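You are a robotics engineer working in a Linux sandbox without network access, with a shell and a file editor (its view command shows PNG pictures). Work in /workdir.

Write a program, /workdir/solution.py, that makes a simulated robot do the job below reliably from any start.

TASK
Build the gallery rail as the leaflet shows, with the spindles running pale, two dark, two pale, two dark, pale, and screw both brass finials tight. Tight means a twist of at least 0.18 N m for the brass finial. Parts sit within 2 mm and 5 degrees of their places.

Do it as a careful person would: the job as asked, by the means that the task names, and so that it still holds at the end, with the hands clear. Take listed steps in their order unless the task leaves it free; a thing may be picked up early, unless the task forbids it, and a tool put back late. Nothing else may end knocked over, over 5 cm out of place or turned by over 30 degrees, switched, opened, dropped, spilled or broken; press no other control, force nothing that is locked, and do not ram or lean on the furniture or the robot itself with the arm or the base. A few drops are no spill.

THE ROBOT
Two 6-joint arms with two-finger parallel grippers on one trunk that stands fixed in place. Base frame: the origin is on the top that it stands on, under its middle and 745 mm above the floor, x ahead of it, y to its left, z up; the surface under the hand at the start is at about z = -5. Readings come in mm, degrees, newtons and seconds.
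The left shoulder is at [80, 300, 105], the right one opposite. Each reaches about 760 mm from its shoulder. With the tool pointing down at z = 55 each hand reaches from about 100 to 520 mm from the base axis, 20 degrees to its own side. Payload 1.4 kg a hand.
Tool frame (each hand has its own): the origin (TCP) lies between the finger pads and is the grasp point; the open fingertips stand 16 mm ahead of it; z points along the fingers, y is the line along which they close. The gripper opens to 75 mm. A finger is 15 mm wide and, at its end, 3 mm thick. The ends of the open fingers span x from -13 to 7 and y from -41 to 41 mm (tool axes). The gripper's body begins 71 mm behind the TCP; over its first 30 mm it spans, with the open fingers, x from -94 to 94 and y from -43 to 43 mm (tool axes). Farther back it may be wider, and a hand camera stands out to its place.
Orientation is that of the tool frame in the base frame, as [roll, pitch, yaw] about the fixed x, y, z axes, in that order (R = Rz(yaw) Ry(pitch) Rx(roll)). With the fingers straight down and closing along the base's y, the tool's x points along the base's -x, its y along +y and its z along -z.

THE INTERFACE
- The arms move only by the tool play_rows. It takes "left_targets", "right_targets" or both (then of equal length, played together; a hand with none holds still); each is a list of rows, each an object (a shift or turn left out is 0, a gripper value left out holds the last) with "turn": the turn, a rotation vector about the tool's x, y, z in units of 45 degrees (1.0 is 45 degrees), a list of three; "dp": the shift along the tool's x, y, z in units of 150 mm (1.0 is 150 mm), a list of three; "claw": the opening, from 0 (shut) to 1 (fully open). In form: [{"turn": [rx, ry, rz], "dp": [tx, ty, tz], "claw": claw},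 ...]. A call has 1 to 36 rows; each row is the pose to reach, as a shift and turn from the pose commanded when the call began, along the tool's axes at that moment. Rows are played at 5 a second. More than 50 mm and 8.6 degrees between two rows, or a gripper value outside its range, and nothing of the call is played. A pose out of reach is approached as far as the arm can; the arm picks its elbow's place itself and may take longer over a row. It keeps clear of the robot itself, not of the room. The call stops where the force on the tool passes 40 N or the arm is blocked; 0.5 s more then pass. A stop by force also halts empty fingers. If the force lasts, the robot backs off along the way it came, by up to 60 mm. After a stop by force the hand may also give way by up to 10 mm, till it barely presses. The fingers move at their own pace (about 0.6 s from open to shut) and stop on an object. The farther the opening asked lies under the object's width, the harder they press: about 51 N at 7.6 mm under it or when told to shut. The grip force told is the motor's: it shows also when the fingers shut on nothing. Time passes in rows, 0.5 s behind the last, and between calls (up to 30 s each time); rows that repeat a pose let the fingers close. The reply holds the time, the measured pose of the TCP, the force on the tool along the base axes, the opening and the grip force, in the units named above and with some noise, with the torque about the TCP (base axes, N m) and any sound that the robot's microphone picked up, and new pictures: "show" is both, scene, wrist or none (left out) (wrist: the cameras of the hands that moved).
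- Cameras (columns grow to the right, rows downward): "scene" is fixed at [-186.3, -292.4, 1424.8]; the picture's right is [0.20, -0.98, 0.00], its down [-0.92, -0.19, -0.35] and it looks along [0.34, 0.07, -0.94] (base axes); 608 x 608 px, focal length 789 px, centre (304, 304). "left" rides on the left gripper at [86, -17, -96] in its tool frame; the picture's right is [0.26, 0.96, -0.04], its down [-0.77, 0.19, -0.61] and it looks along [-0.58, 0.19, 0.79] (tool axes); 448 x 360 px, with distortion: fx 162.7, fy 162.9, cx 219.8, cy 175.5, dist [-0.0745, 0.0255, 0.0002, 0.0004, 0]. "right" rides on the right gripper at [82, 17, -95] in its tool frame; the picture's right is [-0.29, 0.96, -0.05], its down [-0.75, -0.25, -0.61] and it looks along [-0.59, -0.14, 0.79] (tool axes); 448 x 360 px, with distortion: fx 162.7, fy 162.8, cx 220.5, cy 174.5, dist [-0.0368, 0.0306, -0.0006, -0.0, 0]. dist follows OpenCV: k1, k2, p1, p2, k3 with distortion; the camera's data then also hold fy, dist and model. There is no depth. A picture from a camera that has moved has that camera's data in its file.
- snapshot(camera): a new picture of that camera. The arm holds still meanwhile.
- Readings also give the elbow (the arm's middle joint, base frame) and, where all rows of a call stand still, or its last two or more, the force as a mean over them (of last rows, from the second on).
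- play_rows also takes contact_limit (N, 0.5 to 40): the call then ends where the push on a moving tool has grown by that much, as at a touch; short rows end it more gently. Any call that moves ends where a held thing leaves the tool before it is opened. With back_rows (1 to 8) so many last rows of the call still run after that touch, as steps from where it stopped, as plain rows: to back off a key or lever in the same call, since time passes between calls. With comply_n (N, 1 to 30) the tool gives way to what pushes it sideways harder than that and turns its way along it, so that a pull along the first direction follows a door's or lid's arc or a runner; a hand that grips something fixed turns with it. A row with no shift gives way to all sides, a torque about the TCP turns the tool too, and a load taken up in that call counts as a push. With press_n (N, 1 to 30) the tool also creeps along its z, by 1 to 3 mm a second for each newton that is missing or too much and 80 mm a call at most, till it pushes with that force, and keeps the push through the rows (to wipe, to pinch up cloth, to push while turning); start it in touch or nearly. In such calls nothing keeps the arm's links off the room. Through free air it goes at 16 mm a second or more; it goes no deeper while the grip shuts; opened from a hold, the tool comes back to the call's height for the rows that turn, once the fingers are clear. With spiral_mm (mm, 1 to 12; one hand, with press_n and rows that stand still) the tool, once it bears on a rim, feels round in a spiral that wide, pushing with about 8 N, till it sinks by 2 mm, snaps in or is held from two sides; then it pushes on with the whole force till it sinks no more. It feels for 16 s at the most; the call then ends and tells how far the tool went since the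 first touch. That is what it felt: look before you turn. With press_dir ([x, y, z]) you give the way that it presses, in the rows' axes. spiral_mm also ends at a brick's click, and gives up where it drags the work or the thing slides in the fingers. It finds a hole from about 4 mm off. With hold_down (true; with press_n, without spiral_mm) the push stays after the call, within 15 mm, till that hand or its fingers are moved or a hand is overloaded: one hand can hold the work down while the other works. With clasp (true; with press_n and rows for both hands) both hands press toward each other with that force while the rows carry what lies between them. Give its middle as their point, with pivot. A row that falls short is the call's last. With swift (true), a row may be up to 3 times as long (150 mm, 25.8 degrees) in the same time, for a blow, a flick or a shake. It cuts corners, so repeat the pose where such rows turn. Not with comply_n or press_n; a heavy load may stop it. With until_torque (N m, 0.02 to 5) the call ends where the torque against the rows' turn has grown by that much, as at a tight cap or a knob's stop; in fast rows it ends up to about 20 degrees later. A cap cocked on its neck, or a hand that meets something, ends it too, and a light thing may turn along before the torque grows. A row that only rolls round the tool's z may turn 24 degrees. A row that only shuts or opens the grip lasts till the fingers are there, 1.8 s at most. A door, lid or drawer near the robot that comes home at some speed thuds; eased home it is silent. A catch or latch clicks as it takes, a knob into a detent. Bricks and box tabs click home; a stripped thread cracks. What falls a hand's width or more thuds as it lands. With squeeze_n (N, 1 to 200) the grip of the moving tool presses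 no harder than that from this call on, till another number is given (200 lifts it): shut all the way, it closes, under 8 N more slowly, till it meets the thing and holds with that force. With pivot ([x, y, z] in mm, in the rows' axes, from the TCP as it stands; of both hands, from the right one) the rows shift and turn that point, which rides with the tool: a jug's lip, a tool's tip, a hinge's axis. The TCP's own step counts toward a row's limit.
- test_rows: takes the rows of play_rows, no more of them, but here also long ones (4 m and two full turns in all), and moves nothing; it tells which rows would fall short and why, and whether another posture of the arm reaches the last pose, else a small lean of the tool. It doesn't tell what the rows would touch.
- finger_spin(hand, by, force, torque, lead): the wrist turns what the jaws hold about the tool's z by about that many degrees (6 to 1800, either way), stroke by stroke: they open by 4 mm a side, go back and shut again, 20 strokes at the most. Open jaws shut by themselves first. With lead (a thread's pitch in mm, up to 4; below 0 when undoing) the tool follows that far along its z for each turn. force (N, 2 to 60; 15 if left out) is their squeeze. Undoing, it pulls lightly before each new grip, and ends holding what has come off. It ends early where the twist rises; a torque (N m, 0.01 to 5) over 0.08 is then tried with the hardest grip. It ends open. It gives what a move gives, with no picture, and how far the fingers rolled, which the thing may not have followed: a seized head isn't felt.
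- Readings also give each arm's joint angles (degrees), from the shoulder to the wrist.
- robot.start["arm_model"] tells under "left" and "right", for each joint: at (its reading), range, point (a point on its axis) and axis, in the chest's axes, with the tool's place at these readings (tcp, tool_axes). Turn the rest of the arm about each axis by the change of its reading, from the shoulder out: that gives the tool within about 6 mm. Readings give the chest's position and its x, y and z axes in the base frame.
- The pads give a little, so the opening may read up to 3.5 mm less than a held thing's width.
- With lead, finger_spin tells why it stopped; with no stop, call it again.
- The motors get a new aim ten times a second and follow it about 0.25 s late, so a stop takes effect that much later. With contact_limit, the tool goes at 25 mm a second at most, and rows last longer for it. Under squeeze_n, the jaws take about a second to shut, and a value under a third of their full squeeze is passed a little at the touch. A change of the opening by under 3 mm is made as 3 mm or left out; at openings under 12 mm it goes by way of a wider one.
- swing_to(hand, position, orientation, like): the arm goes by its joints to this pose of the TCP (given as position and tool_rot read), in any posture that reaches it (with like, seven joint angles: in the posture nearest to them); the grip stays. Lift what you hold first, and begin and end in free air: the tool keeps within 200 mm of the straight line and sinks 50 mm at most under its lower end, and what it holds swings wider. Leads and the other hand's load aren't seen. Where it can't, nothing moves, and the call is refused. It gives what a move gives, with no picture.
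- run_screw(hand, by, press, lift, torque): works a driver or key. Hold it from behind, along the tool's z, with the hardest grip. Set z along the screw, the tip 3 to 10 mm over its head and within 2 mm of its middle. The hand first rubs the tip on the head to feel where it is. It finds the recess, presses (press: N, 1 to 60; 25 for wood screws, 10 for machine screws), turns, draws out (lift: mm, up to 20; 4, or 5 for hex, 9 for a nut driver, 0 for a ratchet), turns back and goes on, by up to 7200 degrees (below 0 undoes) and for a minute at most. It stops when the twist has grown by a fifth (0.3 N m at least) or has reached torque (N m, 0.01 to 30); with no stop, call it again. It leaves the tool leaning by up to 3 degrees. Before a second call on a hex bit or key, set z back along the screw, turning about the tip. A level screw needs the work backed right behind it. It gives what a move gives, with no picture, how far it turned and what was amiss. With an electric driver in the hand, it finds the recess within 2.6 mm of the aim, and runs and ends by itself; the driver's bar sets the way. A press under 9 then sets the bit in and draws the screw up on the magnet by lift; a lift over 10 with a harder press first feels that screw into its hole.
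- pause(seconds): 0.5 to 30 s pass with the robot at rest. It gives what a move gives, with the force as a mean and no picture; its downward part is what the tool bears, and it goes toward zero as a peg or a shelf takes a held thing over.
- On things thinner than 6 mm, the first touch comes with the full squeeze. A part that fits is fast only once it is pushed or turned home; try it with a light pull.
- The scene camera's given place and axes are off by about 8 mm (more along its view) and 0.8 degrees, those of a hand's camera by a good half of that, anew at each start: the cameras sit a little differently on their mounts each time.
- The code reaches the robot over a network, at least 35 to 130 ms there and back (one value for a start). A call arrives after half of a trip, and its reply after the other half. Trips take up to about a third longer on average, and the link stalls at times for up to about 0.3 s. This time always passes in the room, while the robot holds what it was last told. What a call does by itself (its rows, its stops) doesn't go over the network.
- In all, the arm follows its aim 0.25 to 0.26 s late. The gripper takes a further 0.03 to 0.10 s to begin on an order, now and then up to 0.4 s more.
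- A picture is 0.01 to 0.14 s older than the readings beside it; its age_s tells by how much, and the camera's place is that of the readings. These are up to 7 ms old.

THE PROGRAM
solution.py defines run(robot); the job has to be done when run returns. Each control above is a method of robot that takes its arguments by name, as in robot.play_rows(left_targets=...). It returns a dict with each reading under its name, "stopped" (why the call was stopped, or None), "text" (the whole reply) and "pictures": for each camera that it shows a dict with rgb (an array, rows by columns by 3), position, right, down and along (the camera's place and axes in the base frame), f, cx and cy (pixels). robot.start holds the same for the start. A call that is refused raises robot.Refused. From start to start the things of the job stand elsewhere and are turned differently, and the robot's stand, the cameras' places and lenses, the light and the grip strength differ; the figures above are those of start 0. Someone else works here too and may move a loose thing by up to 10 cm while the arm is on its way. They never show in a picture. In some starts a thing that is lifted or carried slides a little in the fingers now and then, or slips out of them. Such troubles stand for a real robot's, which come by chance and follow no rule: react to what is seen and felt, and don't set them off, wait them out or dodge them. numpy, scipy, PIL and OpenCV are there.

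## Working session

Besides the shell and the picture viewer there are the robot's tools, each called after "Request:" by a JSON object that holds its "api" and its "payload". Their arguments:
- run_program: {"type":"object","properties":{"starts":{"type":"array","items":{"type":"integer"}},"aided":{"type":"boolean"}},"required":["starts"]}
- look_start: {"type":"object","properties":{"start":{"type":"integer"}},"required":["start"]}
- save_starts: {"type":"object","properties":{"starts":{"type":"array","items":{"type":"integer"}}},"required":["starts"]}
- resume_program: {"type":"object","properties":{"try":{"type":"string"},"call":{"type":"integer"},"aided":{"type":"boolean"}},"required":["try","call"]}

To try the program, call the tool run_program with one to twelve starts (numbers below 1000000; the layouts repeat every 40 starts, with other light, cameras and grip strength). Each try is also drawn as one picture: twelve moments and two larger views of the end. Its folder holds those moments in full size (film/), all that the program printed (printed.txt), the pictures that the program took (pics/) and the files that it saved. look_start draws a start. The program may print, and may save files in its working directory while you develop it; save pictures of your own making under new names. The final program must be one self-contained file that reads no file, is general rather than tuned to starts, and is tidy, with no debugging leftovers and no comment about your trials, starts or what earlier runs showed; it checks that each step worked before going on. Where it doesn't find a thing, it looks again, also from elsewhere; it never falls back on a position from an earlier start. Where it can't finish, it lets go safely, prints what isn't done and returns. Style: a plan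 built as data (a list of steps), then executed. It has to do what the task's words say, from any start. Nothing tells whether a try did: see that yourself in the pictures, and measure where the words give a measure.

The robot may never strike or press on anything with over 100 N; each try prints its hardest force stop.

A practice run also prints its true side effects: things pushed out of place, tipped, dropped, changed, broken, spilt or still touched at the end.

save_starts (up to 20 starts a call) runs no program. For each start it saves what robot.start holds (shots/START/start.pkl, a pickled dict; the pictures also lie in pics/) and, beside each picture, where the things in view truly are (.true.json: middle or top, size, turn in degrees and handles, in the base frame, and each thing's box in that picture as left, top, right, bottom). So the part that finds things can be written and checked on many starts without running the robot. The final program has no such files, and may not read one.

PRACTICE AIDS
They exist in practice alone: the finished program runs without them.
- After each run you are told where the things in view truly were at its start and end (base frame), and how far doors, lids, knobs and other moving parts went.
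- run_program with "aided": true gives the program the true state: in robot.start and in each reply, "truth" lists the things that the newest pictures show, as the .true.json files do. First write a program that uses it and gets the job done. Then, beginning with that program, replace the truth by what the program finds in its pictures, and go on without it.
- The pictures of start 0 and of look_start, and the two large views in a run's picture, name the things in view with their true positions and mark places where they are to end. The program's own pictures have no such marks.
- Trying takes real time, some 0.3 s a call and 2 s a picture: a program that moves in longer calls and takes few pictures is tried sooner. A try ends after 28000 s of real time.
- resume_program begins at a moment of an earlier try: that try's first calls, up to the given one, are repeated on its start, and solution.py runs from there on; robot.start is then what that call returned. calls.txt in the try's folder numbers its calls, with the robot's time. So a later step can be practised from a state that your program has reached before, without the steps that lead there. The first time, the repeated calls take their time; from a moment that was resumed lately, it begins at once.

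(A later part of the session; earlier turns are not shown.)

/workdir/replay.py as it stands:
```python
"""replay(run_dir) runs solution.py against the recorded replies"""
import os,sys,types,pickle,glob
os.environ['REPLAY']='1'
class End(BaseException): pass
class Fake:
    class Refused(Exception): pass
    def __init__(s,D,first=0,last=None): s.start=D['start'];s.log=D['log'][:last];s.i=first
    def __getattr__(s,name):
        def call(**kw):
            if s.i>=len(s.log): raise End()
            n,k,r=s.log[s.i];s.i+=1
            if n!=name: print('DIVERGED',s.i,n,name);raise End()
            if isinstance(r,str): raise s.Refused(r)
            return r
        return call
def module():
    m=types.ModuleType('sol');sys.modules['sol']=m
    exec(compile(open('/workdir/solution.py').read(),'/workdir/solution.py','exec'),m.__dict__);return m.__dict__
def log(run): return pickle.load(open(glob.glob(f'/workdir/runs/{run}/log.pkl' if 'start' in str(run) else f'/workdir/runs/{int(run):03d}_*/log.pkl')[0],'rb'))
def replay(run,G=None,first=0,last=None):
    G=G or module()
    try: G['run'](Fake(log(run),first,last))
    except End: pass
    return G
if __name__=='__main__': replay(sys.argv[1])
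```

```bash
cd /workdir && cat src/m_screwing.py src/n_recovery.py src/o_plan.py; cat shim.py build.py tr
```

```text
# ----------------------------------------------------------------------------- screwing

SNUG, TIGHT = 0.15, 0.38        # twists in N m
FULL_THREAD = 360 * (ROD_TOP - LEAD_IN - POST_HEIGHT - RAIL_THICKNESS) / PITCH
WAYS_IN = np.array([(0, 0, -50), (-35, 0, -30), (35, 0, -30), (-45, 0, -12), (55, 0, -12)])


@dataclass
class Turner:
    """A hand that turns a finial on its rod, stroke by stroke."""
    arm: Arm
    finial: Thing
    grip: np.ndarray
    angles: np.ndarray          # the headings along one stroke that screws it down

    def tools(self, angles):
        return shift(origin(self.finial.frame)) @ turn(UP, angles) @ self.grip

    def angle(self):
        return (heading(self.arm.tool() @ inverse(self.grip)) - self.angles.mean() + 180) % 360 - 180 + self.angles.mean()

    def swing(self, angle, speed=1.0, **options):
        return self.arm.follow(self.arm.posture(self.tools(np.linspace(self.angle(), angle, 50))), speed, **options)

    def way_in(self):
        """The heading at which the open hand gets around the finial best, and the pose to start from."""
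        angles = self.angles[::2]
        tools = self.tools(angles)[:, None, None] @ shift(np.linspace(0.25, 1, 4)[:, None] * WAYS_IN[:, None])
        postures = self.arm.posture(tools)
        gaps = self.arm.room(60).clearance(self.arm.true(postures.reshape(-1, 6))).reshape(postures.shape[:-1])
        merit = np.minimum(gaps, 14).min(-1) - strain(postures).max(-1) - 100 * ~in_range(postures).all(-1)
        angle, way = np.unravel_index((merit - WAYS_IN[:, 2] / 15).argmax(), merit.shape)
        return angles[angle], tools[angle, way, -1]

    def stroke(self, start, end, speed, twist):
        """Grips at one heading and turns toward another; gives how far, and whether that twist ended it."""
        self.swing(start, opening=42)
        self.arm.fingers(0)
        if abs(self.arm.opening - HANDLING[FINIAL].width) > 4:
            self.finial.doubtful = True
            raise Trouble("the finial is not between the fingers")
        before = self.angle()
        stopped = self.swing(end, speed, until_torque=twist)
        turned = before - self.angle()
        trace("stroke", turned, bool(stopped), self.arm.reading("torque"), self.arm.reading("contact_force"), self.arm.opening)  # dev
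        self.arm.fingers(42)
        return turned, "torque" in (stopped or "")

    def screw_down(self):
        """Turns until the finial stands firm against the full twist."""
        finial, first, twist, idle = self.finial, self.angles[0], SNUG, 0
        while finial.turned < 2 * FULL_THREAD and idle < 4:
            turned, snug = self.stroke(first, self.angles[-1], 1.0, twist)
            if snug or finial.turned > 1.1 * FULL_THREAD:
                further, firm = self.stroke(first, self.angles[:13][-1], 0.25, TIGHT)
                if firm:
                    finial.turned += turned
                    return
                turned, twist = turned + further, min(twist + 0.05, TIGHT)
            finial.turned, idle = finial.turned + turned, (idle + 1) * (turned < 10)
            finial.frame = shift([*origin(finial.frame)[:2], ROD_TOP - LEAD_IN - PITCH * min(finial.turned, FULL_THREAD) / 360])
        finial.turned, finial.doubtful = 0.0, True
        raise Trouble("the finial does not get tight")


def best_turner(bench, finial):
    """The hand and hold that make the longest strokes while leaning least."""
    angles, choices = np.arange(360, -360, -5.0), []
    for arm, lean in itertools.product(bench.arms, (0, -12, 12, -25, 25, -40, 40, -60)):
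        turner = Turner(arm, finial, hold(BARREL, lean, 3), angles)
        postures = arm.posture(turner.tools(angles))
        good = in_range(postures, 3)
        if good.any():
            good[good] = arm.room(42, without=[finial]).clearance(arm.true(postures[good])) > 4
        for run in ndimage.find_objects(ndimage.label(good)[0]):
            choices.append((len(angles[run][:41]) / (1 + abs(lean) / 25), replace(turner, angles=angles[run])))
    merit, turner = max(choices, key=lambda choice: choice[0], default=(0, None))
    if merit < 2:
        raise Trouble("no hand has room to turn the finial")
    trace("turner", turner.arm.name, merit, turner.grip[2, 2], turner.angles[[0, -1]])  # dev
    return turner


def tighten(bench, seat):
    fit_part(bench, FINIAL, seat)
    finial = occupant(bench, FINIAL, seat)
    turner = best_turner(bench, finial)
    arm, (angle, outside) = turner.arm, turner.way_in()
    arm.travel(arm.posture(outside), 60)
    arm.look()
    try:
        if arm.line(turner.tools(angle), 0.25, contact_limit=10):
            raise Trouble("the hand met something on its way to the finial")
        arm.look()
        arm.settle(turner.tools(angle), 1.0, 2)
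        turner.screw_down()
    finally:
        arm.relax()
        arm.fingers(42)
        turner.swing(angle)
        arm.line(outside, 0.3, partly=True, opening=60)
    trace("tightened", finial.turned, arm.look() and true_place(bench, FINIAL, shift(-6 * UP) @ seat.frame))  # dev
    if finial.turned < FULL_THREAD - 500:
        raise Trouble("the finial binds before it is down")

# ----------------------------------------------------------------------------- putting things right

def propped(shape, tilt):
    """A stance with the thing's axis tilted and its lowest corner on the table."""
    corners = place(turn(Y, tilt), np.vstack(shape.pieces))
    return shift((-corners[:, 0].mean(), 0, -corners[:, 2].min())) @ turn(Y, tilt)


def set_down(arm):
    """Puts what the hand holds on a free part of the table, as near to a stance of its own as the grip allows."""
    thing = arm.held
    thing.frame = arm.load_frame()
    arm.relax()
    arm.line(shift(site_of(thing).rise * UP) @ arm.tool(), 0.25, partly=True)
    for stance in thing.shape.stances + [propped(thing.shape, tilt) for tilt in (70, 50, 25)]:
        sites = table_sites(arm.bench, thing, [stance], 40)
        costs = [access(arm, thing, site, inverse(arm.grip)[None]).min() for site in sites]
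        if np.isfinite(costs).any():
            with suppress(Trouble):
                put(arm, sites[np.argmin(costs)])
        if not arm.held:
            return
    raise Trouble(f"there is no place to put the {thing.shape.name} down")


def block_sites(bench):
    return [Site(block.frame @ shift(hole), (SPINDLE_TENON,)) for block in bench.all_of(SPINDLE_BLOCK) for hole in BLOCK_HOLES]


def refind(bench, views, thing):
    """Where a thing that is not among the known ones lies: around its last place, else anywhere."""
    found = find(bench, views, [thing.shape], thing.middle())
    found = found or find(bench, views + sweep(bench) + [overview(bench)], [thing.shape])
    if not found:
        raise Trouble(f"the {thing.shape.name} is nowhere to be seen")
    bench.things.remove(found)
    return found.frame


def follow_block(bench, views):
    """Finds the spindle block again, and with it the spindles that stand in it."""
    block, = bench.all_of(SPINDLE_BLOCK)
    riders = [block] + [each for each in (occupant(bench, SPINDLE, site) for site in block_sites(bench)) if each]
    with bench.imagined(without=riders):
        frames = refind(bench, views, block) @ SPINDLE_BLOCK.twins
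    move = frames[norm(difference(block.frame, frames)[:, :3]).argmin()] @ inverse(block.frame)
    for thing in riders:
        thing.frame = move @ thing.frame


def hunt(bench, thing):
    """Looks for a thing that may not be where it is thought to be."""
    def niches(sites):
        return [site for site in sites if norm((origin(site.frame) - origin(thing.frame))[:2]) < 15]

    before, views = thing.middle(), []
    in_block = thing.shape is SPINDLE and niches(block_sites(bench))
    if not in_block and not niches(SEATS[thing.shape]):
        thing.frame = shift((min(before[2], TABLE + 40) - before[2]) * UP) @ thing.frame
    for _ in range(2):
        views.append(close_view(bench, thing.middle(), views, bench.near(thing.middle()) + [thing], max(230, 0.7 * thing.shape.size.max())))
    if in_block:
        follow_block(bench, list(views))
    places = niches(SEATS[thing.shape] + block_sites(bench) * (thing.shape is SPINDLE))
    if not any(sight_seated(bench, views, thing, site.frame) for site in places):
        with bench.imagined(without=[thing]):
            thing.frame = refind(bench, views, thing)
    thing.doubtful, thing.false_alarms = False, (thing.false_alarms + 1) * (norm(thing.middle() - before) < 6)
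    trace("hunted", thing.shape.name, thing.middle() - before, true_place(bench, thing.shape, thing.frame))  # dev


def recover(bench):
    """Empties the hands and looks for everything whose place is in doubt."""
    for arm in bench.arms:
        if arm.held:
            set_down(arm)
    for thing in [thing for thing in bench.things if thing.doubtful]:
        hunt(bench, thing)

# ----------------------------------------------------------------------------- the plan

PATTERN = ("pale", "dark", "dark", "pale", "pale", "dark", "dark", "pale")
ATTEMPTS = 7


def lay_finials_ready(bench):
    """Moves finials out from where the finished rail would bar the way to them."""
    for finial in bench.all_of(FINIAL):
        now = options(bench, finial, site_of(finial))
        with bench.imagined(added=[Thing(GALLERY, AS_IS)]):
            if options(bench, finial, site_of(finial)).min() <= now.min() + 3:
                continue
            arm, grip, site = route(bench, finial, now, SEATS[FINIAL][0], direct=False)
        carry(arm, finial, grip, site)


def fit_part(bench, shape, seat, label=""):
    """Sees to it that a part of this kind sits in the seat."""
    part = occupant(bench, shape, seat)
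    if part and part.label != label:
        bring(bench, part, next(site for site in block_sites(bench) if not occupant(bench, shape, site)))
    elif part:
        if height(shape, part.frame, seat.frame) > 1:
            bring(bench, part, seat)
        return
    fitted = [occupant(bench, shape, each) for each in SEATS[shape]]
    spare = [thing for thing in bench.all_of(shape) if thing.label == label
             and (thing not in fitted or shape is SPINDLE and PATTERN[fitted.index(thing)] != label)]
    there = options(bench, spare[0], seat)
    others = [options(bench, spare[0], each) for each, thing in zip(SEATS[shape], fitted) if each is not seat and not thing
              and shape is not SPINDLE]

    def cost(thing):
        here = options(bench, thing, site_of(thing)) + thing.wear
        ways = [min((here + goal).min(), here.min() + goal.min() + REGRIP, 99) for goal in [there] + others]
        return ways[0] - 0.9 * sum(ways[1:])

    bring(bench, min(spare, key=cost), seat)


def check_row(bench, steps):
    """Looks at posts and spindles together, and does over what is not as it should be."""
    for step in steps:
        step.action(bench, *step.arguments)
    views = tell_colours(bench)
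    for thing in bench.all_of(SPINDLE):
        seat = thing.frame
        thing.doubtful = not (sight_seated(bench, views, thing, seat) and thing.frame is seat)
    recover(bench)
    for step in steps:
        step.action(bench, *step.arguments)


def clear_hands(bench):
    for arm in sorted(bench.arms, key=lambda arm: arm.watched is None):
        arm.park()


@dataclass
class Step:
    text: str
    action: Callable
    arguments: tuple = ()


def make_plan():
    ends = ("left", "right")
    row = [Step(f"set the {end} post on its rod", fit_part, (POST, seat)) for end, seat in zip(ends, SEATS[POST])]
    row += [Step(f"stand a {colour} spindle in hole {number + 1}", fit_part, (SPINDLE, SEATS[SPINDLE][number], colour))
            for number, colour in enumerate(PATTERN)]
    return [Step("find the board", survey_board),
            Step("find the parts", survey_parts),
            Step("tell the pale spindles from the dark ones", tell_colours),
            Step("lay the finials within reach", lay_finials_ready),
            *row,
            Step("check the row", check_row, (row,)),
            Step("lay the top rail on", fit_part, (RAIL, SEATS[RAIL][0])),
            *(Step(f"put the {end} finial on its rod", fit_part, (FINIAL, seat)) for end, seat in zip(ends, SEATS[FINIAL])),
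            *(Step(f"screw the {end} finial tight", tighten, (seat,)) for end, seat in zip(ends, SEATS[FINIAL])),
            Step("take the hands clear", clear_hands)]


def succeeds(bench, step):
    for _ in range(ATTEMPTS):
        try:
            recover(bench)
            step.action(bench, *step.arguments)
            save_state(bench, step.text)  # dev
            return True
        except Trouble as trouble:
            print(f"Trying to {step.text}: {trouble}.")
            save_state(bench, f"TROUBLE {trouble}")  # dev
    return False


def give_up(bench):
    """Lets go of everything as gently as it can."""
    for arm in bench.arms:
        with suppress(Trouble):
            if arm.held:
                set_down(arm)
        with suppress(Trouble):
            if arm.held:
                arm.sink(origin(arm.tool())[2] - TABLE, 9)
                back_off(arm, arm.opening + FINGER_PLAY)
    with suppress(Trouble):
        clear_hands(bench)


def execute(bench, plan):
    for number, step in enumerate(plan):
        bench.step = step.text  # dev
        if not succeeds(bench, step):
            give_up(bench)
            print("Not done: " + "; ".join(step.text for step in plan[number:]) + ".")
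            return
    print("The gallery rail is built and both finials are tight.")


def run(robot):
    execute(Bench(robot), make_plan())

# ---- development harness (not part of the final program)
import pickle, time, traceback, os
np.set_printoptions(suppress=True, linewidth=220, precision=2)
_T0 = time.time(); _REC = None; VIEWS = []
def trace(*a):
    f = lambda x: round(float(x), 2) if isinstance(x, (float, np.floating)) else [f(y) for y in x] if isinstance(x, (list, tuple)) else x
    line = f"[{_REC.count if _REC else 0} {_REC.clock if _REC else 0:.0f}s] " + " ".join(str(f(x)) for x in a)
    if os.environ.get('REPLAY'): print(line, flush=True)
    else: open('trace.txt', 'a').write(line + "\n")
def seen(view):
    if os.environ.get('KEEP'): VIEWS.append(view)
class Recorder:
    def __init__(s, robot):
        s.robot, s.start, s.Refused, s.log, s.count, s.clock, s.truth = robot, robot.start, robot.Refused, [], 0, 0, {}
    def __getattr__(s, name):
        def call(**kw):
            try: r = getattr(s.robot, name)(**kw)
            except s.Refused as e:
                s.log.append((name, kw, str(e))); raise
            s.log.append((name, kw, r)); s.count += 1; s.clock = r.get('clock', s.clock)
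            if r.get('truth') is not None and r.get('pictures'): s.truth = r['truth']
            return r
        return call
def truth_of(bench, name):
    out = []
    for t in _REC.truth or []:
        if name in t['name'] and ('block' in name or 'block' not in t['name']):
            out.append((place(bench.base(), [t['centre']])[0], t['tilt'], t['yaw']))
    return out
def brief(reply, arm):
    return {k: v for k, v in reply.items() if k not in ('pictures', 'text', 'truth') and not any(w in k for w in ('elbow', 'chest', 'joint', 'position', 'tool_rot', 'grasp', 'clock', 'mean', 'torque'))
            and not k.startswith(arm.other.name)}
def true_place(bench, shape, frame):
    m = origin(frame @ shift(shape.middle))
    t = min(truth_of(bench, {'rail': 'top rail'}.get(shape.name, shape.name)), key=lambda t: norm(t[0] - m), default=None)
    return 'T?' if t is None else f'T{np.round(t[0] - m, 1)}{t[1]}'
SHAPES = {k: v for k, v in list(globals().items()) if isinstance(v, Shape)}
def save_state(bench, tag, extra=None):
    nm = {id(v): k for k, v in SHAPES.items()}; c = bench.calibration
    th = lambda t: (nm[id(t.shape)], {k: v for k, v in t.__dict__.items() if k != 'shape'})
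    st = dict(things=[th(t) for t in bench.things], arms=[(a.trim, a.held and th(a.held), a.grip, a.command, a.first_grip) for a in bench.arms], extra=extra,
              cal={k: v for k, v in c.__dict__.items() if k != 'sightings'}, sightings=[tuple(x.__dict__.values()) for x in c.sightings],
              reply={k: v for k, v in bench.reply.items() if k != 'pictures'}, count=_REC.count, random=RANDOM.bit_generator.state,
              other={k: v for k, v in bench.__dict__.items() if k not in ('robot', 'reply', 'arms', 'calibration', 'things', 'views')})
    if not os.environ.get('REPLAY'): pickle.dump(st, open(f'state_{_REC.count}.pkl', 'wb'))
    trace('STATE', tag)
def load_state(robot, path):
    st = pickle.load(open(path, 'rb')); b = Bench.__new__(Bench); b.robot, b.reply = robot, st['reply']; b.__dict__.update(st['other']); b.views = []
    def th(t):
        x = Thing(SHAPES[t[0]], None); x.__dict__.update(t[1]); return x
    b.arms = [Arm(b, n) for n in SIDES]; b.things = [th(t) for t in st['things']]
    for a, (trim, held, grip, cmd, fg) in zip(b.arms, st['arms']): a.trim, a.held, a.grip, a.command, a.first_grip = trim, held and th(held), grip, cmd, fg
    b.calibration = Calibration(None); b.calibration.__dict__.update(st['cal']); b.calibration.sightings = [Sighting(*x) for x in st['sightings']]
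    RANDOM.bit_generator.state = st['random']; _REC.count = st['count']
    return b, st['extra']
FITS = []; _fit = fit; _View = View.__init__
def _view_init(s, picture, *a, **k): _View(s, picture, *a, **k); s.picture = picture; s.call = _REC.count if _REC else 0
View.__init__ = _view_init
def fit(views, shape, guess, prior, others, reaches=(4, 3, 2, 2), stance=AS_IS, start=np.zeros(6)):
    r = _fit(views, shape, guess, prior, others, reaches, stance, start); nm = {id(v): k for k, v in SHAPES.items()}
    if _REC and not os.environ.get('REPLAY') and reaches != (4, 3, 3, 2):
        FITS.append(dict(call=_REC.count, views=[(v.picture, v.frame, np.packbits(v.blind), v.call) for v in views], shape=nm.get(id(shape)), guess=guess, prior=prior,
                         others=[(nm.get(id(t.shape)), t.frame) for t in others], reaches=reaches, stance=stance, frame=r.frame, matched=r.matched, share=r.share))
    return r
_run = run
def run(robot):
    global _REC
    _REC = Recorder(robot)
    try: _run(_REC)
    except Exception as e: trace(traceback.format_exc()); print('CRASH', repr(e)[:200])
    finally:
        trace('real', round(time.time() - _T0), 'cpu', round(time.process_time()))
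        if not os.environ.get('REPLAY'): pickle.dump(dict(start=robot.start, log=_REC.log, fits=FITS), open('log.pkl', 'wb'))
"""build.py final | build.py [experiment.py]"""
import sys,glob,re
parts=[open(f).read() for f in sorted(glob.glob('/workdir/src/[a-z]_*.py'))]
text='\n\n\n'.join(p.strip('\n') for p in parts)+'\n'
if sys.argv[1:]==['final']:
    text=''.join(l for l in text.splitlines(True) if not l.rstrip().endswith('# dev'))
else:
    for f in sys.argv[1:]: text+='\n\n'+open(f).read()
    text+=open('/workdir/shim.py').read()
compile(text,'solution.py','exec')
open('/workdir/solution.py','w').write(text);print(len(text.splitlines()),'lines')
#!/bin/bash
# tr run first last [grep pattern] [width]
awk -v a=$2 -v b=$3 '{n=substr($1,2)+0} n>=a && n<=b' /workdir/runs/$1/trace.txt | grep -E "${4:-.}" | grep -vE "${NOT:-t board|   \?}" | sed -E 's/ +/ /g; s/\[ /[/g; s/ \]/]/g; s/([0-9]\.[0-9])[0-9]( |\])/\1\2/3g; s/^\[([0-9]+) [0-9]+s\]/\1/' | cut -c1-${5:-150}
```

```bash
cd /workdir && ./tr 026_start9 380 460 . 200; cat rv.py; cat mkresume.py
```

```text
380 in hand [1, 1] 141 0.85 [-0.88 0.0 0.1 -0.8 -0.2 0.0] T[-2. 1.7 -3.9]3
380 aim [0.75 -0.18 1.1 0.7 -1.3 -0.1] [0.0 -0.2 0.1]
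383 in hand [1, 1] 140 0.84 [-0.58 -0.0 0.0 -0.7 -0.1 0.3] T[-1.5 1.8 -3.9]3
383 aim [-0.78 0.66 1.0 -0.7 -2.2 -0.0] [0.4 -0.1 0.4]
386 steadied left 26 0.9 [0.32 -0.06 -0.3]
386 in hand [1, 0] 117 0.72 [-1.05 0.1 0.1 -0.3 -0.4 0.9] T[-2.5 0.9 -2.5]2
386 PECK 0 -14.96 [0.7, 0.7, -0.7]
389 steadied left 23 0.96 [0.28 -0.2 -0.3]
389 in hand [1, 0] 112 0.7 [-1.24 0.36 0.1 0.2 -0.2 0.4] T[-2.9 1.3 -3.3]3
389 PRESS 12 2.08 [1.5, 2.0, 8.4]
394 steadied left 24 0.96 [0.32 -0.1 -0.4]
394 seated? rail 141 0.8 -0.51 [-0.39 -0.3 0.1 0.3 -1.4 -1.7] T[-3.2 0.9 -2.4]0
394 STATE lay the top rail on
394 route finial 12.16 right 11 [-151.57 -136.7 -15.]
397 sight finial 21 0.46 [0.03 -0.1 -2.9 -1.5 -2.1 -0.7]
399 sight finial 42 0.44 [-0.03 -0.1 0.4 0.1 0.1 -0.0]
402 gripped 25.2 [-0.11 0.17 0.0 0.6 0.0 0.2] T[-1.7 5.3 -1.7]90
410 sight finial 13 0.28 [-0.01 0.0 2.1 1.3 -2.6 -0.6]
410 STATE TROUBLE the finial does not show where it was put
414 candidate finial 2.0 [185.66 50.41 -2.5]
418 candidate finial 0.0 [330.06 -87.34 -2.5]
421 left short: row 7 (row 7: the arm would meet the other arm; short by 14.0 mm and 4.0 degrees) [43.53 -20.25 100.4 83.7 90.5 -0.3]
422 left fell short [-15.34 -0.31 0.3 -0.1 0.4 -0.1]
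423 left short: row 2 (row 2: the arm would meet the other arm; short by 12.0 mm and 4.0 degrees) [44.48 -20.28 100.3 83.6 91.4 1.1]
424 left fell short [-15.46 -0.4 0.48 -0.4 1.9 2.2]
425 left short: row 2 (row 2: the arm would meet the other arm; short by 6.0 mm and 2.0 degrees) [45.65 -20.17 100.3 83.4 92.5 3.1]
426 left fell short [-13.18 -0.4 0.5 -0.59 2.9 5.3]
427 left short: row 2 (row 2: the arm would meet the other arm; short by 8.0 mm and 3.0 degrees) [46.44 -20.08 100.4 83.6 93.2 5.7]
428 left fell short [-11.98 -0.08 0.5 -0.5 4.7 9.2]
428 STATE TROUBLE the left arm does not get where it should
428 STATE TROUBLE the robot refused a move (row 1 steps farther than a row can; nothing moved)
428 STATE TROUBLE the robot refused a move (row 1 steps farther than a row can; nothing moved)
428 STATE TROUBLE the robot refused a move (row 1 steps farther than a row can; nothing moved)
428 STATE TROUBLE the robot refused a move (row 1 steps farther than a row can; nothing moved)
433 candidate finial 2.0 [192.19 46.28 -2.5]
437 found finial [185.09 51.64 16.4] 1.0 T[1.6 1.9 -8.5]90
437 hunted finial [-0.54 -0.48 6.5] T[1.6 1.9 -8.5]90
437 route finial 1.13 left 2 direct
440 sight finial 21 0.49 [-0.06 -0.2 0.8 2.9 5.9 0.8]
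442 sight finial 41 0.44 [0.12 -0.0 8.1 1.1 0.8 0.7]
446 gripped 0.0 [-0.1 0.23 -0.23 1.8 0.1 0.7] T[5.5 8.8 -10.1]90
448 STATE TROUBLE the fingers did not close squarely on the finial
449 real 705 cpu 83
"""rv.py run first last [scale] [half] [shape] [view index]: draw the recorded fits between those calls"""
from dev import *
import replay,sys
globals().update({k:v for k,v in mods().items() if k!='__name__'})
def views_of(f):
    out=[]
    for p,F,b,c in f['views']:
        v=View(p,F);v.blind=np.unpackbits(b)[:v.blind.size].reshape(v.blind.shape);out.append(v)
    return out
def others_of(f): return [Thing(globals()[n],F) for n,F in f['others'] if n]
def refit(f,**k):
    a=dict(views=views_of(f),shape=globals()[f['shape']],guess=f['guess'],prior=f['prior'],others=others_of(f),reaches=f['reaches'],stance=f['stance']);a.update(k);return fit(**a)
if __name__=='__main__':
    A=sys.argv+['']*8
    run,a,b=A[1],int(A[2]),int(A[3]);s=float(A[4] or 3);half=int(A[5] or 70)
    ims=[];lab=[]
    for f in replay.log(run)['fits']:
        if a<=f['call']<=b and f['shape'] and (f['shape']==A[6] if A[6] else f['shape']!='BOARD_TOP'):
            sh=globals()[f['shape']];F=f['frame']@f['stance'];c=place(F,[sh.middle])[0]
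            ims.append(overlay(views_of(f)[int(A[7] or -1)],[(sh,F),(BOARD_TOP,AS_IS)],s,(c,half) if half else None,others=others_of(f)));lab.append(f"{f['call']} {sh.name} {f['matched']} {f['share']:.2f}")
    n=int(1500//ims[0].width);rows=max(1,int(1000//ims[0].height));k=max(1,-(-len(ims)//(rows*n)));sheet(ims[::k],min(n,len(ims)),labels=lab[::k])
"""mkresume.py 026_start9 123 [extra exp files]: builds a solution that goes on from that saved state"""
import sys,os
open('/workdir/exp/r.py','w').write(f'''def run(robot):
    bench, _ = load_state(robot, '/workdir/runs/{sys.argv[1]}/state_{sys.argv[2]}.pkl')
    plan = make_plan()
    execute(bench, plan[[s.text for s in plan].index(bench.step):])
''')
os.system('cd /workdir; python build.py exp/r.py '+' '.join(sys.argv[3:]))
```

```bash
cd /workdir && ./tr 026_start21 0 460 . 170 | head -120; ls runs/026_start21 | head -30
```

```text
15 board [276.43 62.15 23. -102.3] 2.99
16 sketch leaflet 2.92 [501.38 16.0 -4.1]
41 calibration [289.12 57.63 24.3 -101.5] [8, 8]
41 sketch leaflet 7.09 [500.03 15.2 -3.6]
41 sketch post block 10.02 [381.58 -298.9 -3.6]
41 STATE find the board
41 candidate rail 14.25 [442.04 -11.7 -3.6]
45 found rail [445.23 -15. 4.79] 1.0 T[6. -9.2 -0.8]0
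45 candidate spindle block 8.93 [481.79 386.8 -3.2]
50 candidate spindle block 3.2 [711.21 -382.57 -3.2]
55 found spindle block [724.67 -355.23 8.7] 1.0 T[-667. -383. -0.8]0
55 candidate post 10.85 [145.32 4.3 -3.2]
59 found post [145.28 3.41 35.4] 1.0 T[1.3 -4.1 -1.4]0
59 candidate finial 12.52 [169.55 -84.7 -3.0]
63 found finial [168.04 -85.55 9.9] 0.0 T[2.6 -5.6 -0.9]90
63 candidate post 9.18 [186.61 -194.0 -3.0]
67 found post [183.7 -195.47 35.52] 1.0 T[1.3 -8.6 -1.5]0
67 candidate finial 6.16 [788.23 679.0 -2.9]
72 candidate finial 5.76 [518.25 396.9 -2.9]
76 candidate finial 5.86 [839.61 726. -2.9]
76 candidate finial 5.08 [758.07 745.3 -2.9]
99 STATE TROUBLE a finial is still missing
99 candidate finial 3.04 [522.78 741.8 -2.5]
103 candidate finial 2.98 [771.22 684.9 -2.5]
107 candidate finial 3.7 [674.67 820.84 -2.5]
111 candidate finial 4.17 [747.67 811.6 -2.5]
132 STATE TROUBLE a finial is still missing
132 candidate finial 3.24 [522.65 324.0 -2.7]
136 candidate finial 3.72 [459.87 382.4 -2.7]
140 found finial [485.8 362.68 16.16] 1.0 T[505.5 -227. -7.2]90
140 STATE find the parts
140 paleness [nan nan nan nan nan nan nan nan]
143 paleness [-0.61 -0.26 0.0 -0.0 nan 0.6 0.5 0.5]
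145 paleness [-0.47 0.03 0.1 0.0 -0.2 0.4 0.4 0.3]
147 paleness [-0.26 0.01 0.0 -0. -0.1 0.2 0.2 0.3]
149 paleness [-0.3 -0.09 -0.09 -0.1 0.0 0.2 0.2 0.4]
151 STATE TROUBLE the pale and the dark spindles cannot be told apart
151 paleness [nan nan nan nan nan nan nan nan]
153 paleness [0.39 0.18 -0.0 nan -0.3 -0.0 -0.0 nan]
155 paleness [0.27 0.18 0.0 -0.2 -0.0 -0.1 -0.1 0.1]
157 paleness [0.22 0.38 0.2 0.1 -0.0 -0.3 0.1 0.4]
159 paleness [0.06 0.18 0.0 -0.0 0.0 -0.1 0.2 0.4]
161 STATE TROUBLE the pale and the dark spindles cannot be told apart
161 paleness [nan nan nan nan nan nan nan nan]
163 paleness [-0.24 -0.45 -0.4 -0.5 0.5 0.3 0.4 nan]
165 paleness [-0.29 -0.39 -0.0 -0.5 0.5 0.4 0.4 -0.6]
165 STATE tell the pale spindles from the dark ones
165 STATE lay the finials within reach
165 route post 1.42 left 3 direct
168 sight post 65 0.97 [-0.69 0.0 -0.1 0.7 -1.5 -1.5]
170 sight post 143 0.99 [-0.4 -0.21 0.4 0.0 0.0 0.7]
173 gripped 23.2 [0.06 -0.17 -0.1 -0.2 -0.2 -0.6] T[0.5 -4.9 -0.8]0
176 afresh 43 0.96 -> 42 0.95 [0.0 1.0 0.2 -1.0 0.8 0.4]
176 in hand [1] 43 0.96 [-0.11 0.1 0.3 -0.2 0.6 -0.1] T[5.1 0. -1.3]2
178 in hand [1] 44 0.98 [-0.26 0.1 0.3 -0.3 0.5 -0.2] T[4.2 -0.3 -1.9]1
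178 aim [0.62 0.76 0.2] [-0.0 0.2 -0.1]
180 in hand [1] 44 0.98 [-0.4 0.39 -0.1 -0.3 0.6 -0.2] T[5.3 -0.3 -2.1]1
180 aim [-0.25 -0.39 0.4] [-0.2 0.1 0.3]
182 in hand [1] 41 0.93 [0.05 0.5 -0.0 -0.3 0.7 -0.3] T[5.7 -0.6 -1.5]1
182 PECK 0 -15.14 [0.7, -0.5, -0.3]
185 in hand [1] 39 0.89 [-0.03 0.2 0.9 -0.2 0.2 -0.3] T[4.8 -1.3 -0.9]0
185 aim [0.41 1.19 0.3] [0.5 0.0 -0.5]
187 in hand [1] 43 0.98 [0.39 0.3 -0.0 -0.3 0.5 -0.2] T[4.7 -1. -1.2]0
187 aim [1.02 0.9 0.52] [0.4 -0.7 0.5]
189 in hand [1] 14 0.74 [-0.19 0.3 1.9 -0.2 0.1 -0.1] T[4.6 -0.4 -1.2]0
189 PRESS 12 -0.48 [0.6, 0.5, 9.3]
193 seated? post 50 0.83 0.05 [-0.2 0.5 -0.5 -0.5 0.0 0.0] T[5.1 0.6 -1.7]0
193 STATE set the left post on its rod
193 route post 2.3 left 2 direct
195 sight post 74 0.96 [0.36 0.1 0.1 -2.2 3.6 -1.7]
197 sight post 157 0.98 [0.53 0.0 0.1 0.0 -0.1 0.5]
201 gripped 23.2 [-0.05 -0.01 -0.0 -1.1 0.0 -0.4] T[2. -12.1 -0.5]0
204 afresh 50 0.89 -> 50 0.91 [0.7 0.2 0.2 0.2 0.3 -1.2]
204 in hand [1] 50 0.89 [0.89 0.4 0.5 -0.1 0.4 -0.3] T[2. -7. -1.4]2
206 in hand [1] 49 0.86 [0.81 0.2 0.0 -0.0 0.6 -0.1] T[1.9 -7.9 -0.8]1
206 aim [-1.65 2.49 -3.9] [-0.3 0.2 0.5]
208 in hand [1] 49 0.86 [0.94 0.2 0.5 -0.0 0.5 -0.1] T[2.5 -6.9 -1.2]1
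208 aim [0.25 -0.82 -3.5] [-0.1 0.3 -0.2]
210 in hand [1] 50 0.88 [0.74 0.1 0.3 0.0 0.4 -0.0] T[1.7 -6.9 -0.9]1
210 aim [0.18 -1.03 -2.8] [-0.0 0.2 -0.0]
212 in hand [1] 47 0.85 [0.86 -0.0 0.4 0.0 0.5 -0.1] T[1.9 -8.4 -1.1]1
212 aim [0.4 -0.57 0.28] [-0.0 -0.1 -0.1]
214 in hand [1] 51 0.89 [0.97 0.6 0.4 -0.1 0.5 -0.3] T[2. -7.1 -1.2]0
214 PECK 0 -13.63 [1.3, -1.7, 0.4]
217 in hand [1] 48 0.89 [1.25 3.5 -0.9 -1.8 1.1 -1.6] T[2.2 -7.9 -2.3]1
217 aim [0.38 -1.16 3.5] [-0.8 2.4 0.7]
219 in hand [1] 46 0.79 [0.69 1.4 -0.0 0.3 0.5 -0.0] T[1.8 -6.9 0.4]1
219 aim [4.99 0.29 0.9] [1. -2.7 -0.3]
220 REPLY {'stopped': "stopped in row 17 (left hand): the force on the tool changed by as much as was asked; the commanded pose now lies on the row's line, as far along a
221 in hand [1] 35 0.83 [0.64 0.3 -1.1 2.7 0.6 1.5] T[1.1 -7.5 3.4]1
221 PRESS 12 12.08 [0.0, -0.1, 0.1]
222 REPLY {'stopped': "stopped in row 29 (left hand): the force on the tool changed by as much as was asked; the commanded pose now lies on the row's line, as far along a
223 in hand [1] 33 0.8 [0.85 0.9 -0. 2.12 0.5 0.8] T[0.7 -7.4 2.]1
223 PRESS 12 12.54 [0.7, -1.3, -0.1]
225 in hand [1] 32 0.8 [1.31 1.54 2.1 0.0 0.5 -0.3] T[-3. -7.8 0.8]1
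225 PRESS 26 14.14 [1.1, 4.3, 15.7]
229 seated? post 57 0.88 -0.06 [-0.7 0.0 0.6 -0.0 0.4 -0.0] T[4.9 -7.4 -1.7]0
229 STATE set the right post on its rod
229 route spindle 7.25 right 5 direct
232 sight spindle 11 0.15 [0.02 -0.0 -0.2 -1.2 -2.3 -0.1]
233 STATE TROUBLE the spindle does not show where it was
237 candidate spindle block 0.86 [718.01 -364.3 -2.8]
241 candidate spindle block 1.37 [901.59 -568.4 -2.8]
241 candidate spindle block 1.28 [759.7 -316.69 -2.8]
245 found spindle block [722.29 -383.25 9.2] 1.0 T[-690.6 -376.8 -1.2]0
245 seated? spindle 16 0.16 -3.64 [0.4 0.6 -0.0 0.2 -0.9 -3.6] T[-613.9 -307.3 -1.7]0
245 candidate spindle 1.55 [657.62 -472.0 -2.8]
249 found spindle [656.73 -479.17 5.2] 0.0 T[-742.5 -287.8 40.8]0
249 hunted spindle [156.92 -16.77 -42.5] T[-742.5 -287.8 40.8]0
249 route spindle 7.47 right 5 direct
251 sight spindle 6 0.08 [-0.13 -0.0 -0.5 -2.7 0.8 0.0]
252 STATE TROUBLE the spindle does not show where it was
256 candidate spindle block 0.93 [730.55 -322.3 -2.8]
260 candidate spindle block 1.68 [729.35 -322.8 -2.8]
264 candidate spindle block 2.15 [724.64 -384.1 -2.8]
268 candidate spindle block 2.69 [750.14 -434.4 -2.8]
287 candidate spindle block 5.31 [716.01 -371.2 -2.7]
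291 found spindle block [735.11 -319.5 9.3] 1.0 T[-625.5 -376.6 -1.3]0
291 seated? spindle 19 0.21 1.59 [-0.1 -0.3 -0.0 -0.1 0.1 1.5] T[-547.6 -357. -1.8]0
291 candidate spindle 0.64 [752.52 -443.3 -2.7]
calls.txt
film
film.png
log.pkl
pics
printed.txt
solution.py
state_132.pkl
state_140.pkl
state_151.pkl
state_161.pkl
state_165.pkl
state_193.pkl
state_229.pkl
state_233.pkl
state_252.pkl
state_321.pkl
state_368.pkl
state_41.pkl
state_425.pkl
state_468.pkl
state_519.pkl
state_99.pkl
trace.txt
```

```bash
cd /workdir && NOT="t board" ./tr 026_start21 45 80 . 170; cat dev.py; ls runs/026_start21/pics | head -60 | tr '\n' ' '; ls shots | wc -l; ls shots/21 shots/21/pics
```

```text
45 ? rail 1 0 2.0 [[151, 0.94], [126, 0.97]] 23.7 1.22
45 found rail [445.23 -15. 4.79] 1.0 T[6. -9.2 -0.8]0
45 candidate spindle block 8.93 [481.79 386.8 -3.2]
50 ? spindle block 1 0 1.34 [[20, 0.24], [30, 0.1]] 9.4 0.46
50 candidate spindle block 3.2 [711.21 -382.57 -3.2]
55 ? spindle block 1 0 1.06 [[57, 0.59], [71, 0.7]] 4.5 0.89
55 found spindle block [724.67 -355.23 8.7] 1.0 T[-667. -383. -0.8]0
55 candidate post 10.85 [145.32 4.3 -3.2]
59 ? post 1 0 2.0 [[71, 0.96], [62, 0.74]] 5.9 1.29
59 ? post 1 30 2.0 [[71, 0.96], [40, 0.48]] 6.5 1.15
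59 ? post 1 60 2.0 [[71, 0.96], [63, 0.75]] 5.7 1.3
59 ? post -1 0 1.93 [[70, 0.91], [45, 0.5]] 8.1 1.13
59 ? post -1 30 1.93 [[70, 0.91], [33, 0.4]] 8.2 1.06
59 ? post -1 60 1.93 [[20, 0.23], [37, 0.4]] 6.4 0.77
59 ? post 0 0 1.45 [[16, 0.21], [12, 0.1]] 4.9 0.49
59 ? post 0 180 1.45 [[20, 0.28], [15, 0.2]] 10.2 0.51
59 ? finial 1 0 1.8 [[22, 0.42], [27, 0.54]] 8.5 0.84
59 ? finial 0 0 1.71 [[22, 0.36], [15, 0.2]] 7.2 0.67
59 ? finial 0 180 1.71 [[14, 0.23], [14, 0.2]] 3.4 0.64
59 found post [145.28 3.41 35.4] 1.0 T[1.3 -4.1 -1.4]0
59 candidate finial 12.52 [169.55 -84.7 -3.0]
63 ? post 0 0 1.78 [[10, 0.12], [12, 0.1]] 5.6 0.51
63 ? post 0 180 1.78 [[14, 0.16], [5, 0.0]] 3.7 0.5
63 ? post 1 0 0.65 [[10, 0.12], [7, 0.1]] 6.6 0.18
63 ? post 1 30 0.65 [[13, 0.14], [5, 0.0]] 5.4 0.2
63 ? post 1 60 0.65 [[12, 0.14], [6, 0.0]] 9.4 0.16
63 ? finial 0 0 2.0 [[21, 0.31], [23, 0.4]] 5.55 0.8
63 ? finial 0 180 2.0 [[32, 0.47], [44, 0.75]] 3.2 1.08
63 ? finial 1 0 2.0 [[12, 0.21], [25, 0.45]] 6.7 0.77
63 found finial [168.04 -85.55 9.9] 0.0 T[2.6 -5.6 -0.9]90
63 candidate post 9.18 [186.61 -194.0 -3.0]
67 ? post 1 0 2.0 [[65, 0.89], [60, 0.76]] 5.0 1.27
67 ? post 1 30 2.0 [[19, 0.28], [24, 0.3]] 2.32 0.77
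67 ? post 1 60 2.0 [[65, 0.88], [62, 0.78]] 5.0 1.28
67 ? post -1 0 1.83 [[51, 0.76], [36, 0.4]] 21.5 0.85
67 ? post -1 30 1.83 [[29, 0.45], [45, 0.5]] 8.8 0.86
67 ? post -1 60 1.83 [[36, 0.55], [50, 0.6]] 23.6 0.82
67 ? post 0 0 1.6 [[31, 0.4], [12, 0.15]] 10.87 0.57
67 ? post 0 180 1.6 [[33, 0.41], [13, 0.16]] 8.2 0.6
67 ? finial 1 0 1.8 [[20, 0.48], [18, 0.36]] 8.2 0.79
67 ? finial 0 0 1.76 [[18, 0.32], [15, 0.3]] 7.4 0.71
67 ? finial 0 180 1.76 [[12, 0.21], [10, 0.2]] 1.3 0.62
67 found post [183.7 -195.47 35.52] 1.0 T[1.3 -8.6 -1.5]0
67 candidate finial 6.16 [788.23 679.0 -2.9]
72 ? finial 1 0 1.29 [[9, 0.25], [6, 0.2]] 6.5 0.41
72 ? finial 0 0 1.25 [[7, 0.2], [9, 0.32]] 24.2 0.25
72 ? finial 0 180 1.25 [[5, 0.13], [5, 0.1]] 6.7 0.31
72 candidate finial 5.76 [518.25 396.9 -2.9]
76 ? finial 0 0 1.94 [[13, 0.16], [10, 0.2]] 6.9 0.58
76 ? finial 0 180 1.94 [[9, 0.1], [10, 0.25]] 4.1 0.58
76 ? finial 1 0 1.85 [[22, 0.44], [11, 0.2]] 7.7 0.73
76 candidate finial 5.86 [839.61 726. -2.9]
76 candidate finial 5.08 [758.07 745.3 -2.9]
80 ? finial 0 0 1.31 [[10, 0.32], [2, 0.0]] 6.8 0.4
80 ? finial 0 180 1.31 [[9, 0.3], [10, 0.33]] 10.0 0.48
80 ? finial 1 0 1.26 [[5, 0.16], [9, 0.3]] 8.3 0.4
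from PIL import Image,ImageDraw
import numpy as np,pickle
np.set_printoptions(suppress=True,linewidth=200,precision=2)
def sheet(ims,cols,out='v/a.png',labels=None):
    ims=[i if isinstance(i,Image.Image) else Image.fromarray(np.asarray(i).astype(np.uint8)) for i in ims]
    w=max(i.width for i in ims);h=max(i.height for i in ims)
    W=Image.new('RGB',(w*cols,h*((len(ims)+cols-1)//cols)))
    for k,i in enumerate(ims):
        W.paste(i,((k%cols)*w,(k//cols)*h))
        if labels: ImageDraw.Draw(W).text(((k%cols)*w+3,(k//cols)*h+3),str(labels[k]),fill=(255,255,0))
    W.save(out)
def zoom(rgb,box,s,gamma=1):
    a=(255*(np.asarray(rgb)/255.)**gamma).astype(np.uint8)
    i=Image.fromarray(a).crop(box);return i.resize((int(i.width*s),int(i.height*s)),Image.BICUBIC)
def load(*fs):
    g={}
    for f in fs: exec(open(f).read(),g)
    return g
def rect(c,F,ur,vr,s,step=20,gamma=.6):
    """picture on the plane z=0 of frame F; u to the right, v up"""
    u=np.arange(ur[0],ur[1],1/s);v=np.arange(vr[1],vr[0],-1/s);U,V=np.meshgrid(u,v)
    P=np.stack([U,V,0*U],-1)@F[:3,:3].T+F[:3,3]
    import cv2
    m=c.proj(P).astype(np.float32)
    o=cv2.remap(c.rgb,m[...,0],m[...,1],cv2.INTER_CUBIC)
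    im=Image.fromarray((255*(o/255.)**gamma).astype(np.uint8));d=ImageDraw.Draw(im)
    for a in range(int(np.ceil(ur[0]/step))*step,int(ur[1]),step):
        d.text(((a-ur[0])*s+2,0),str(a),fill=(255,255,0))
        for b in range(int(np.ceil(vr[0]/step))*step,int(vr[1]),step):
            x,y=(a-ur[0])*s,(vr[1]-b)*s;d.ellipse([x-1.2,y-1.2,x+1.2,y+1.2],fill=(255,0,0) if a and b else (0,255,255))
    for b in range(int(np.ceil(vr[0]/step))*step,int(vr[1]),step): d.text((0,(vr[1]-b)*s-5),str(b),fill=(255,255,0))
    return im
import glob as _g
def mods(upto='z'):
    import types,sys
    m=types.ModuleType('sol');sys.modules['sol']=m
    for f in sorted(_g.glob('/workdir/src/[a-z]_*.py')):
        if f.split('/')[-1][0]<=upto: exec(compile(open(f).read(),f,'exec'),m.__dict__)
    return m.__dict__
def overlay(view,items,s=2,crop=None,gamma=.8,others=()):
    """items: (shape, frame)"""
    import sys;G=sys.modules['sol'].__dict__
    a=np.clip(view.rgb,0,255).copy();a[view.blind>0]=a[view.blind>0]*.7+[0,0,40]
    im=Image.fromarray((255*(a/255.)**gamma).astype(np.uint8))
    if crop is not None:
        c=view.project(np.array(crop[0],float));box=(int(c[0]-crop[1]),int(c[1]-crop[1]),int(c[0]-crop[1])+2*crop[1],int(c[1]-crop[1])+2*crop[1]);im=im.crop(box);o=np.array(box[:2])
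    else: o=np.zeros(2)
    im=im.resize((int(im.width*s),int(im.height*s)),Image.BICUBIC);d=ImageDraw.Draw(im)
    for k,(sh,F) in enumerate(items):
        p,n=view.outline(sh,F)
        if sh.marks: p=np.vstack([p,view.rims(sh,F)[0]])
        P=G['place'](F,p);hid=view.hidden(P,others)
        for (x,y),h in zip((view.project(P)-o+.5)*s,hid): d.rectangle([x-.6,y-.6,x+.6,y+.6],fill=(90,90,255) if h else (255,0,255))
    return im
000_left.json 000_left.png 000_right.json 000_right.png 000_scene.json 000_scene.png 002_left.json 002_left.png 004_left.json 004_left.png 007_left.json 007_left.png 010_right.json 010_right.png 013_right.json 013_right.png 015_right.json 015_right.png 018_scene.json 018_scene.png 019_scene.json 019_scene.png 022_left.json 022_left.png 025_left.json 025_left.png 027_left.json 027_left.png 030_left.json 030_left.png 033_left.json 033_left.png 036_left.json 036_left.png 040_right.json 040_right.png 043_right.json 043_right.png 046_right.json 046_right.png 048_right.json 048_right.png 051_right.json 051_right.png 053_right.json 053_right.png 056_right.json 056_right.png 058_right.json 058_right.png 062_left.json 062_left.png 065_left.json 065_left.png 069_right.json 069_right.png 071_right.json 071_right.png 074_right.json 074_right.png 40
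shots/21:
pics
start.pkl

shots/21/pics:
000_left.json
000_left.png
000_left.true.json
000_right.json
000_right.png
000_right.true.json
000_scene.json
000_scene.png
000_scene.true.json
```

```bash
cd /workdir && cat replay.py; cat t6.py; cat t9.py; cat plantest.py; ls exp runs
```

```text
"""replay(run_dir) runs solution.py against the recorded replies"""
import os,sys,types,pickle,glob
os.environ['REPLAY']='1'
class End(BaseException): pass
class Fake:
    class Refused(Exception): pass
    def __init__(s,D,first=0,last=None): s.start=D['start'];s.log=D['log'][:last];s.i=first
    def __getattr__(s,name):
        def call(**kw):
            if s.i>=len(s.log): raise End()
            n,k,r=s.log[s.i];s.i+=1
            if n!=name: print('DIVERGED',s.i,n,name);raise End()
            if isinstance(r,str): raise s.Refused(r)
            return r
        return call
def module():
    m=types.ModuleType('sol');sys.modules['sol']=m
    exec(compile(open('/workdir/solution.py').read(),'/workdir/solution.py','exec'),m.__dict__);return m.__dict__
def log(run): return pickle.load(open(glob.glob(f'/workdir/runs/{run}/log.pkl' if 'start' in str(run) else f'/workdir/runs/{int(run):03d}_*/log.pkl')[0],'rb'))
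def replay(run,G=None,first=0,last=None):
    G=G or module()
    try: G['run'](Fake(log(run),first,last))
    except End: pass
    return G
if __name__=='__main__': replay(sys.argv[1])
from plantest import *
def why(b,t,site,lim=8):
    H=HANDLING[t.shape]
    for arm in b.arms:
        tools=site.frame@t.shape.twins[:,None]@H.holds
        st=[tools,tools@shift(-STAND_OFF*UP),shift(site.rise*UP)@tools];P=arm.posture(np.array(st))
        viol=np.maximum(JOINT_LOW+JOINT_RESERVE+2-P,P-JOINT_HIGH+np.minimum(JOINT_RESERVE,12)+2)
        room=arm.room(H.width+11,without=[t])
        hands=move_balls(tools,room.carried);low=(hands[...,2]-hands[...,3]).min(-1)-TABLE
        for h in range(len(H.holds)):
            v=viol[:,:,h].max((0,2))+1000*(tools[:,h,2,2]>-.25)+1000*(low[:,h]<-3);k=v.argmin()
            if v[k]<lim:
                s_,j=np.unravel_index(viol[:,k,h].argmax(),(3,6))
                print('  ',arm.name,h,'viol %.0f st%d J%d'%(v[k],s_,j+1),P[0,k,h].round(),room.clearance(arm.true(P[:,k,h])).round(1))
def drawing(b,s=.5):
    im=Image.new('RGB',(int(1600*s),int(950*s)),'white');d=ImageDraw.Draw(im);B=b.calibration.board()
    px=lambda p:((800-p[1])*s,(850-p[0])*s)
    for t in b.things:
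        for pc in t.shape.pieces:
            q=np.array([px(p) for p in place(B@t.frame,pc)],np.float32);d.polygon([tuple(x) for x in cv2.convexHull(q)[:,0]],outline='red' if t.shape is FINIAL else 'black')
    for sd in (1,-1): x,y=px(shoulder(sd));d.ellipse([x-20,y-20,x+20,y+20],outline='blue')
    x,y=px((0,0));d.ellipse([x-25,y-25,x+25,y+25],outline='blue')
    return im
if __name__=='__main__':
  ims=[]
  for s in map(int,sys.argv[1:]):
    b=world(s);ims.append(drawing(b,.4))
    for shape in (POST,SPINDLE,RAIL):
        for t,seat in zip(sorted(b.all_of(shape),key=lambda t:t.frame[0,3]),SEATS[shape]):
            if shape is POST and not np.isfinite(options(b,t,seat).min()): print(s,'post seat',place(b.calibration.board(),[origin(seat.frame)]));why(b,t,seat)
            t.frame=seat.frame
    for t in b.all_of(FINIAL):
        if not np.isfinite(options(b,t,site_of(t)).min()):
            print(s,'finial',t.middle().round(),place(b.calibration.board(),[t.middle()]).round(),(b.calibration.board()@t.frame)[:3,2]);why(b,t,site_of(t))
  sheet(ims,3,labels=sys.argv[1:])
from dev import *
import replay,types,sys
G=replay.module();globals().update({k:v for k,v in G.items() if k!='__name__'})
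class R:
    start=None
    class Refused(Exception): pass
    def __getattr__(s,n):
        def f(**k): print('first call',n);raise SystemExit
        return f
run(R())
from dev import *
import json,types,sys,time
globals().update({k:v for k,v in mods().items() if k!='__name__'})
LOG=[]
sys.modules['sol'].trace=lambda *a:LOG.append(a);sys.modules['sol'].seen=lambda v:0
DB=pickle.load(open('db.pkl','rb'))
def world(s):
    st=pickle.load(open(f'shots/{s}/start.pkl','rb'));b=Bench(types.SimpleNamespace(start=st));b.calibration.values[:4]=DB[s]['board']
    b.things=[Thing(BOARD,AS_IS),Thing(CLAMPS,AS_IS)]+[Thing(ROD,shift(r)) for r in RODS];z=DB[s]['board'][2]-28
    for t in DB[s]['things']:
        n=t['name'];c=np.array(t['centre']);F=b.base()@flat([c[0],c[1],z,t['yaw']])
        if n=='spindle block':
            b.things+=[Thing(SPINDLE_BLOCK,F)]+[Thing(SPINDLE,F@shift(h)) for h in BLOCK_HOLES]
        if n=='top rail': b.things.append(Thing(RAIL,F))
        if n=='gallery post': b.things.append(Thing(POST,F@POST.stances[t['tilt']>45]))
        if n=='brass finial': b.things.append(Thing(FINIAL,F@FINIAL.stances[0]))
        if n=='post block': b.things.append(Thing(POST_BLOCK,F@POST_BLOCK.stances[0 if t['tilt']<45 else 1]))
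        if 'leaflet' in n: b.things.append(Thing(LEAFLET,F@shift((0,-96,0))@LEAFLET.stances[0]))
    return b
def bring(b,t,goal):
    out=''
    for k in range(4):
        try: arm,h,site=route(b,t,options(b,t,site_of(t)),goal)
        except Trouble:
            out+='FAIL'+'s'*(not np.isfinite(options(b,t,site_of(t)).min()))+'g'*(not np.isfinite(options(b,t,goal).min()));t.frame=goal.frame;break
        l=LOG[-1]
        out+=f'{l[3][0]}{l[4]}'+('!' if HANDLING[t.shape].costs[l[4]]>=8 else '')+(f'({l[2]:.0f})' if l[2]>9 and site is goal else '')+('' if site is goal else '>');t.frame=site.frame
        if site is goal: break
    return out
if __name__=='__main__':
  for s in (map(int,sys.argv[1:]) if sys.argv[1:] else range(40)):
    t0=time.time();b=world(s);o=[]
    G=Thing(boxy('g','any',[upright(400,26,0,76)],[],spins(1)),AS_IS)
    for t in b.all_of(FINIAL):
        now=options(b,t,site_of(t));b.things.append(G);later=options(b,t,site_of(t))
        if later.min()>now.min()+3:
            try: arm,h,site=route(b,t,now,SEATS[FINIAL][0],False);t.frame=site.frame;o.append(f'early{LOG[-1][4]}({now.min():.0f})')
            except Trouble: o.append('earlyFAIL')
        b.things.remove(G)
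    for shape in (POST,SPINDLE,RAIL,FINIAL):
        for t,seat in zip(sorted(b.all_of(shape),key=lambda t:t.frame[0,3]),SEATS[shape]):
            r=bring(b,t,seat)
            if shape is not SPINDLE or len(r)>2: o.append(r)
        o.append('|')
    print(s,' '.join(o),f'{time.time()-t0:.0f}s',flush=True)
exp:
base.py
e1.py
e2.py
e3.py
lib.py
s1.py
x1.py
x2.py
x3.py
x4.py
x5.py
x6.py
x7.py
x8.py
x9.py

runs:
004_start9
005_start9
006_start9
007_start9
008_start14
008_start2
008_start22
008_start31
008_start7
008_start9
009_start2
009_start31
009_start7
009_start9
010_start31
011_start9
012_start9
013_start26
013_start9
014_start9
015_start9
016_start9
017_start9
018_start9
019_start9
020_start9
021_start9
022_start9
023_start9
024_start9
025_start9
026_start0
026_start14
026_start21
026_start9
```

```bash
cd /workdir && python rv.py 026_start21 46 55 1.6 0 SPINDLE_BLOCK && cp v/a.png v/b.png
```

```text
(no output)
```

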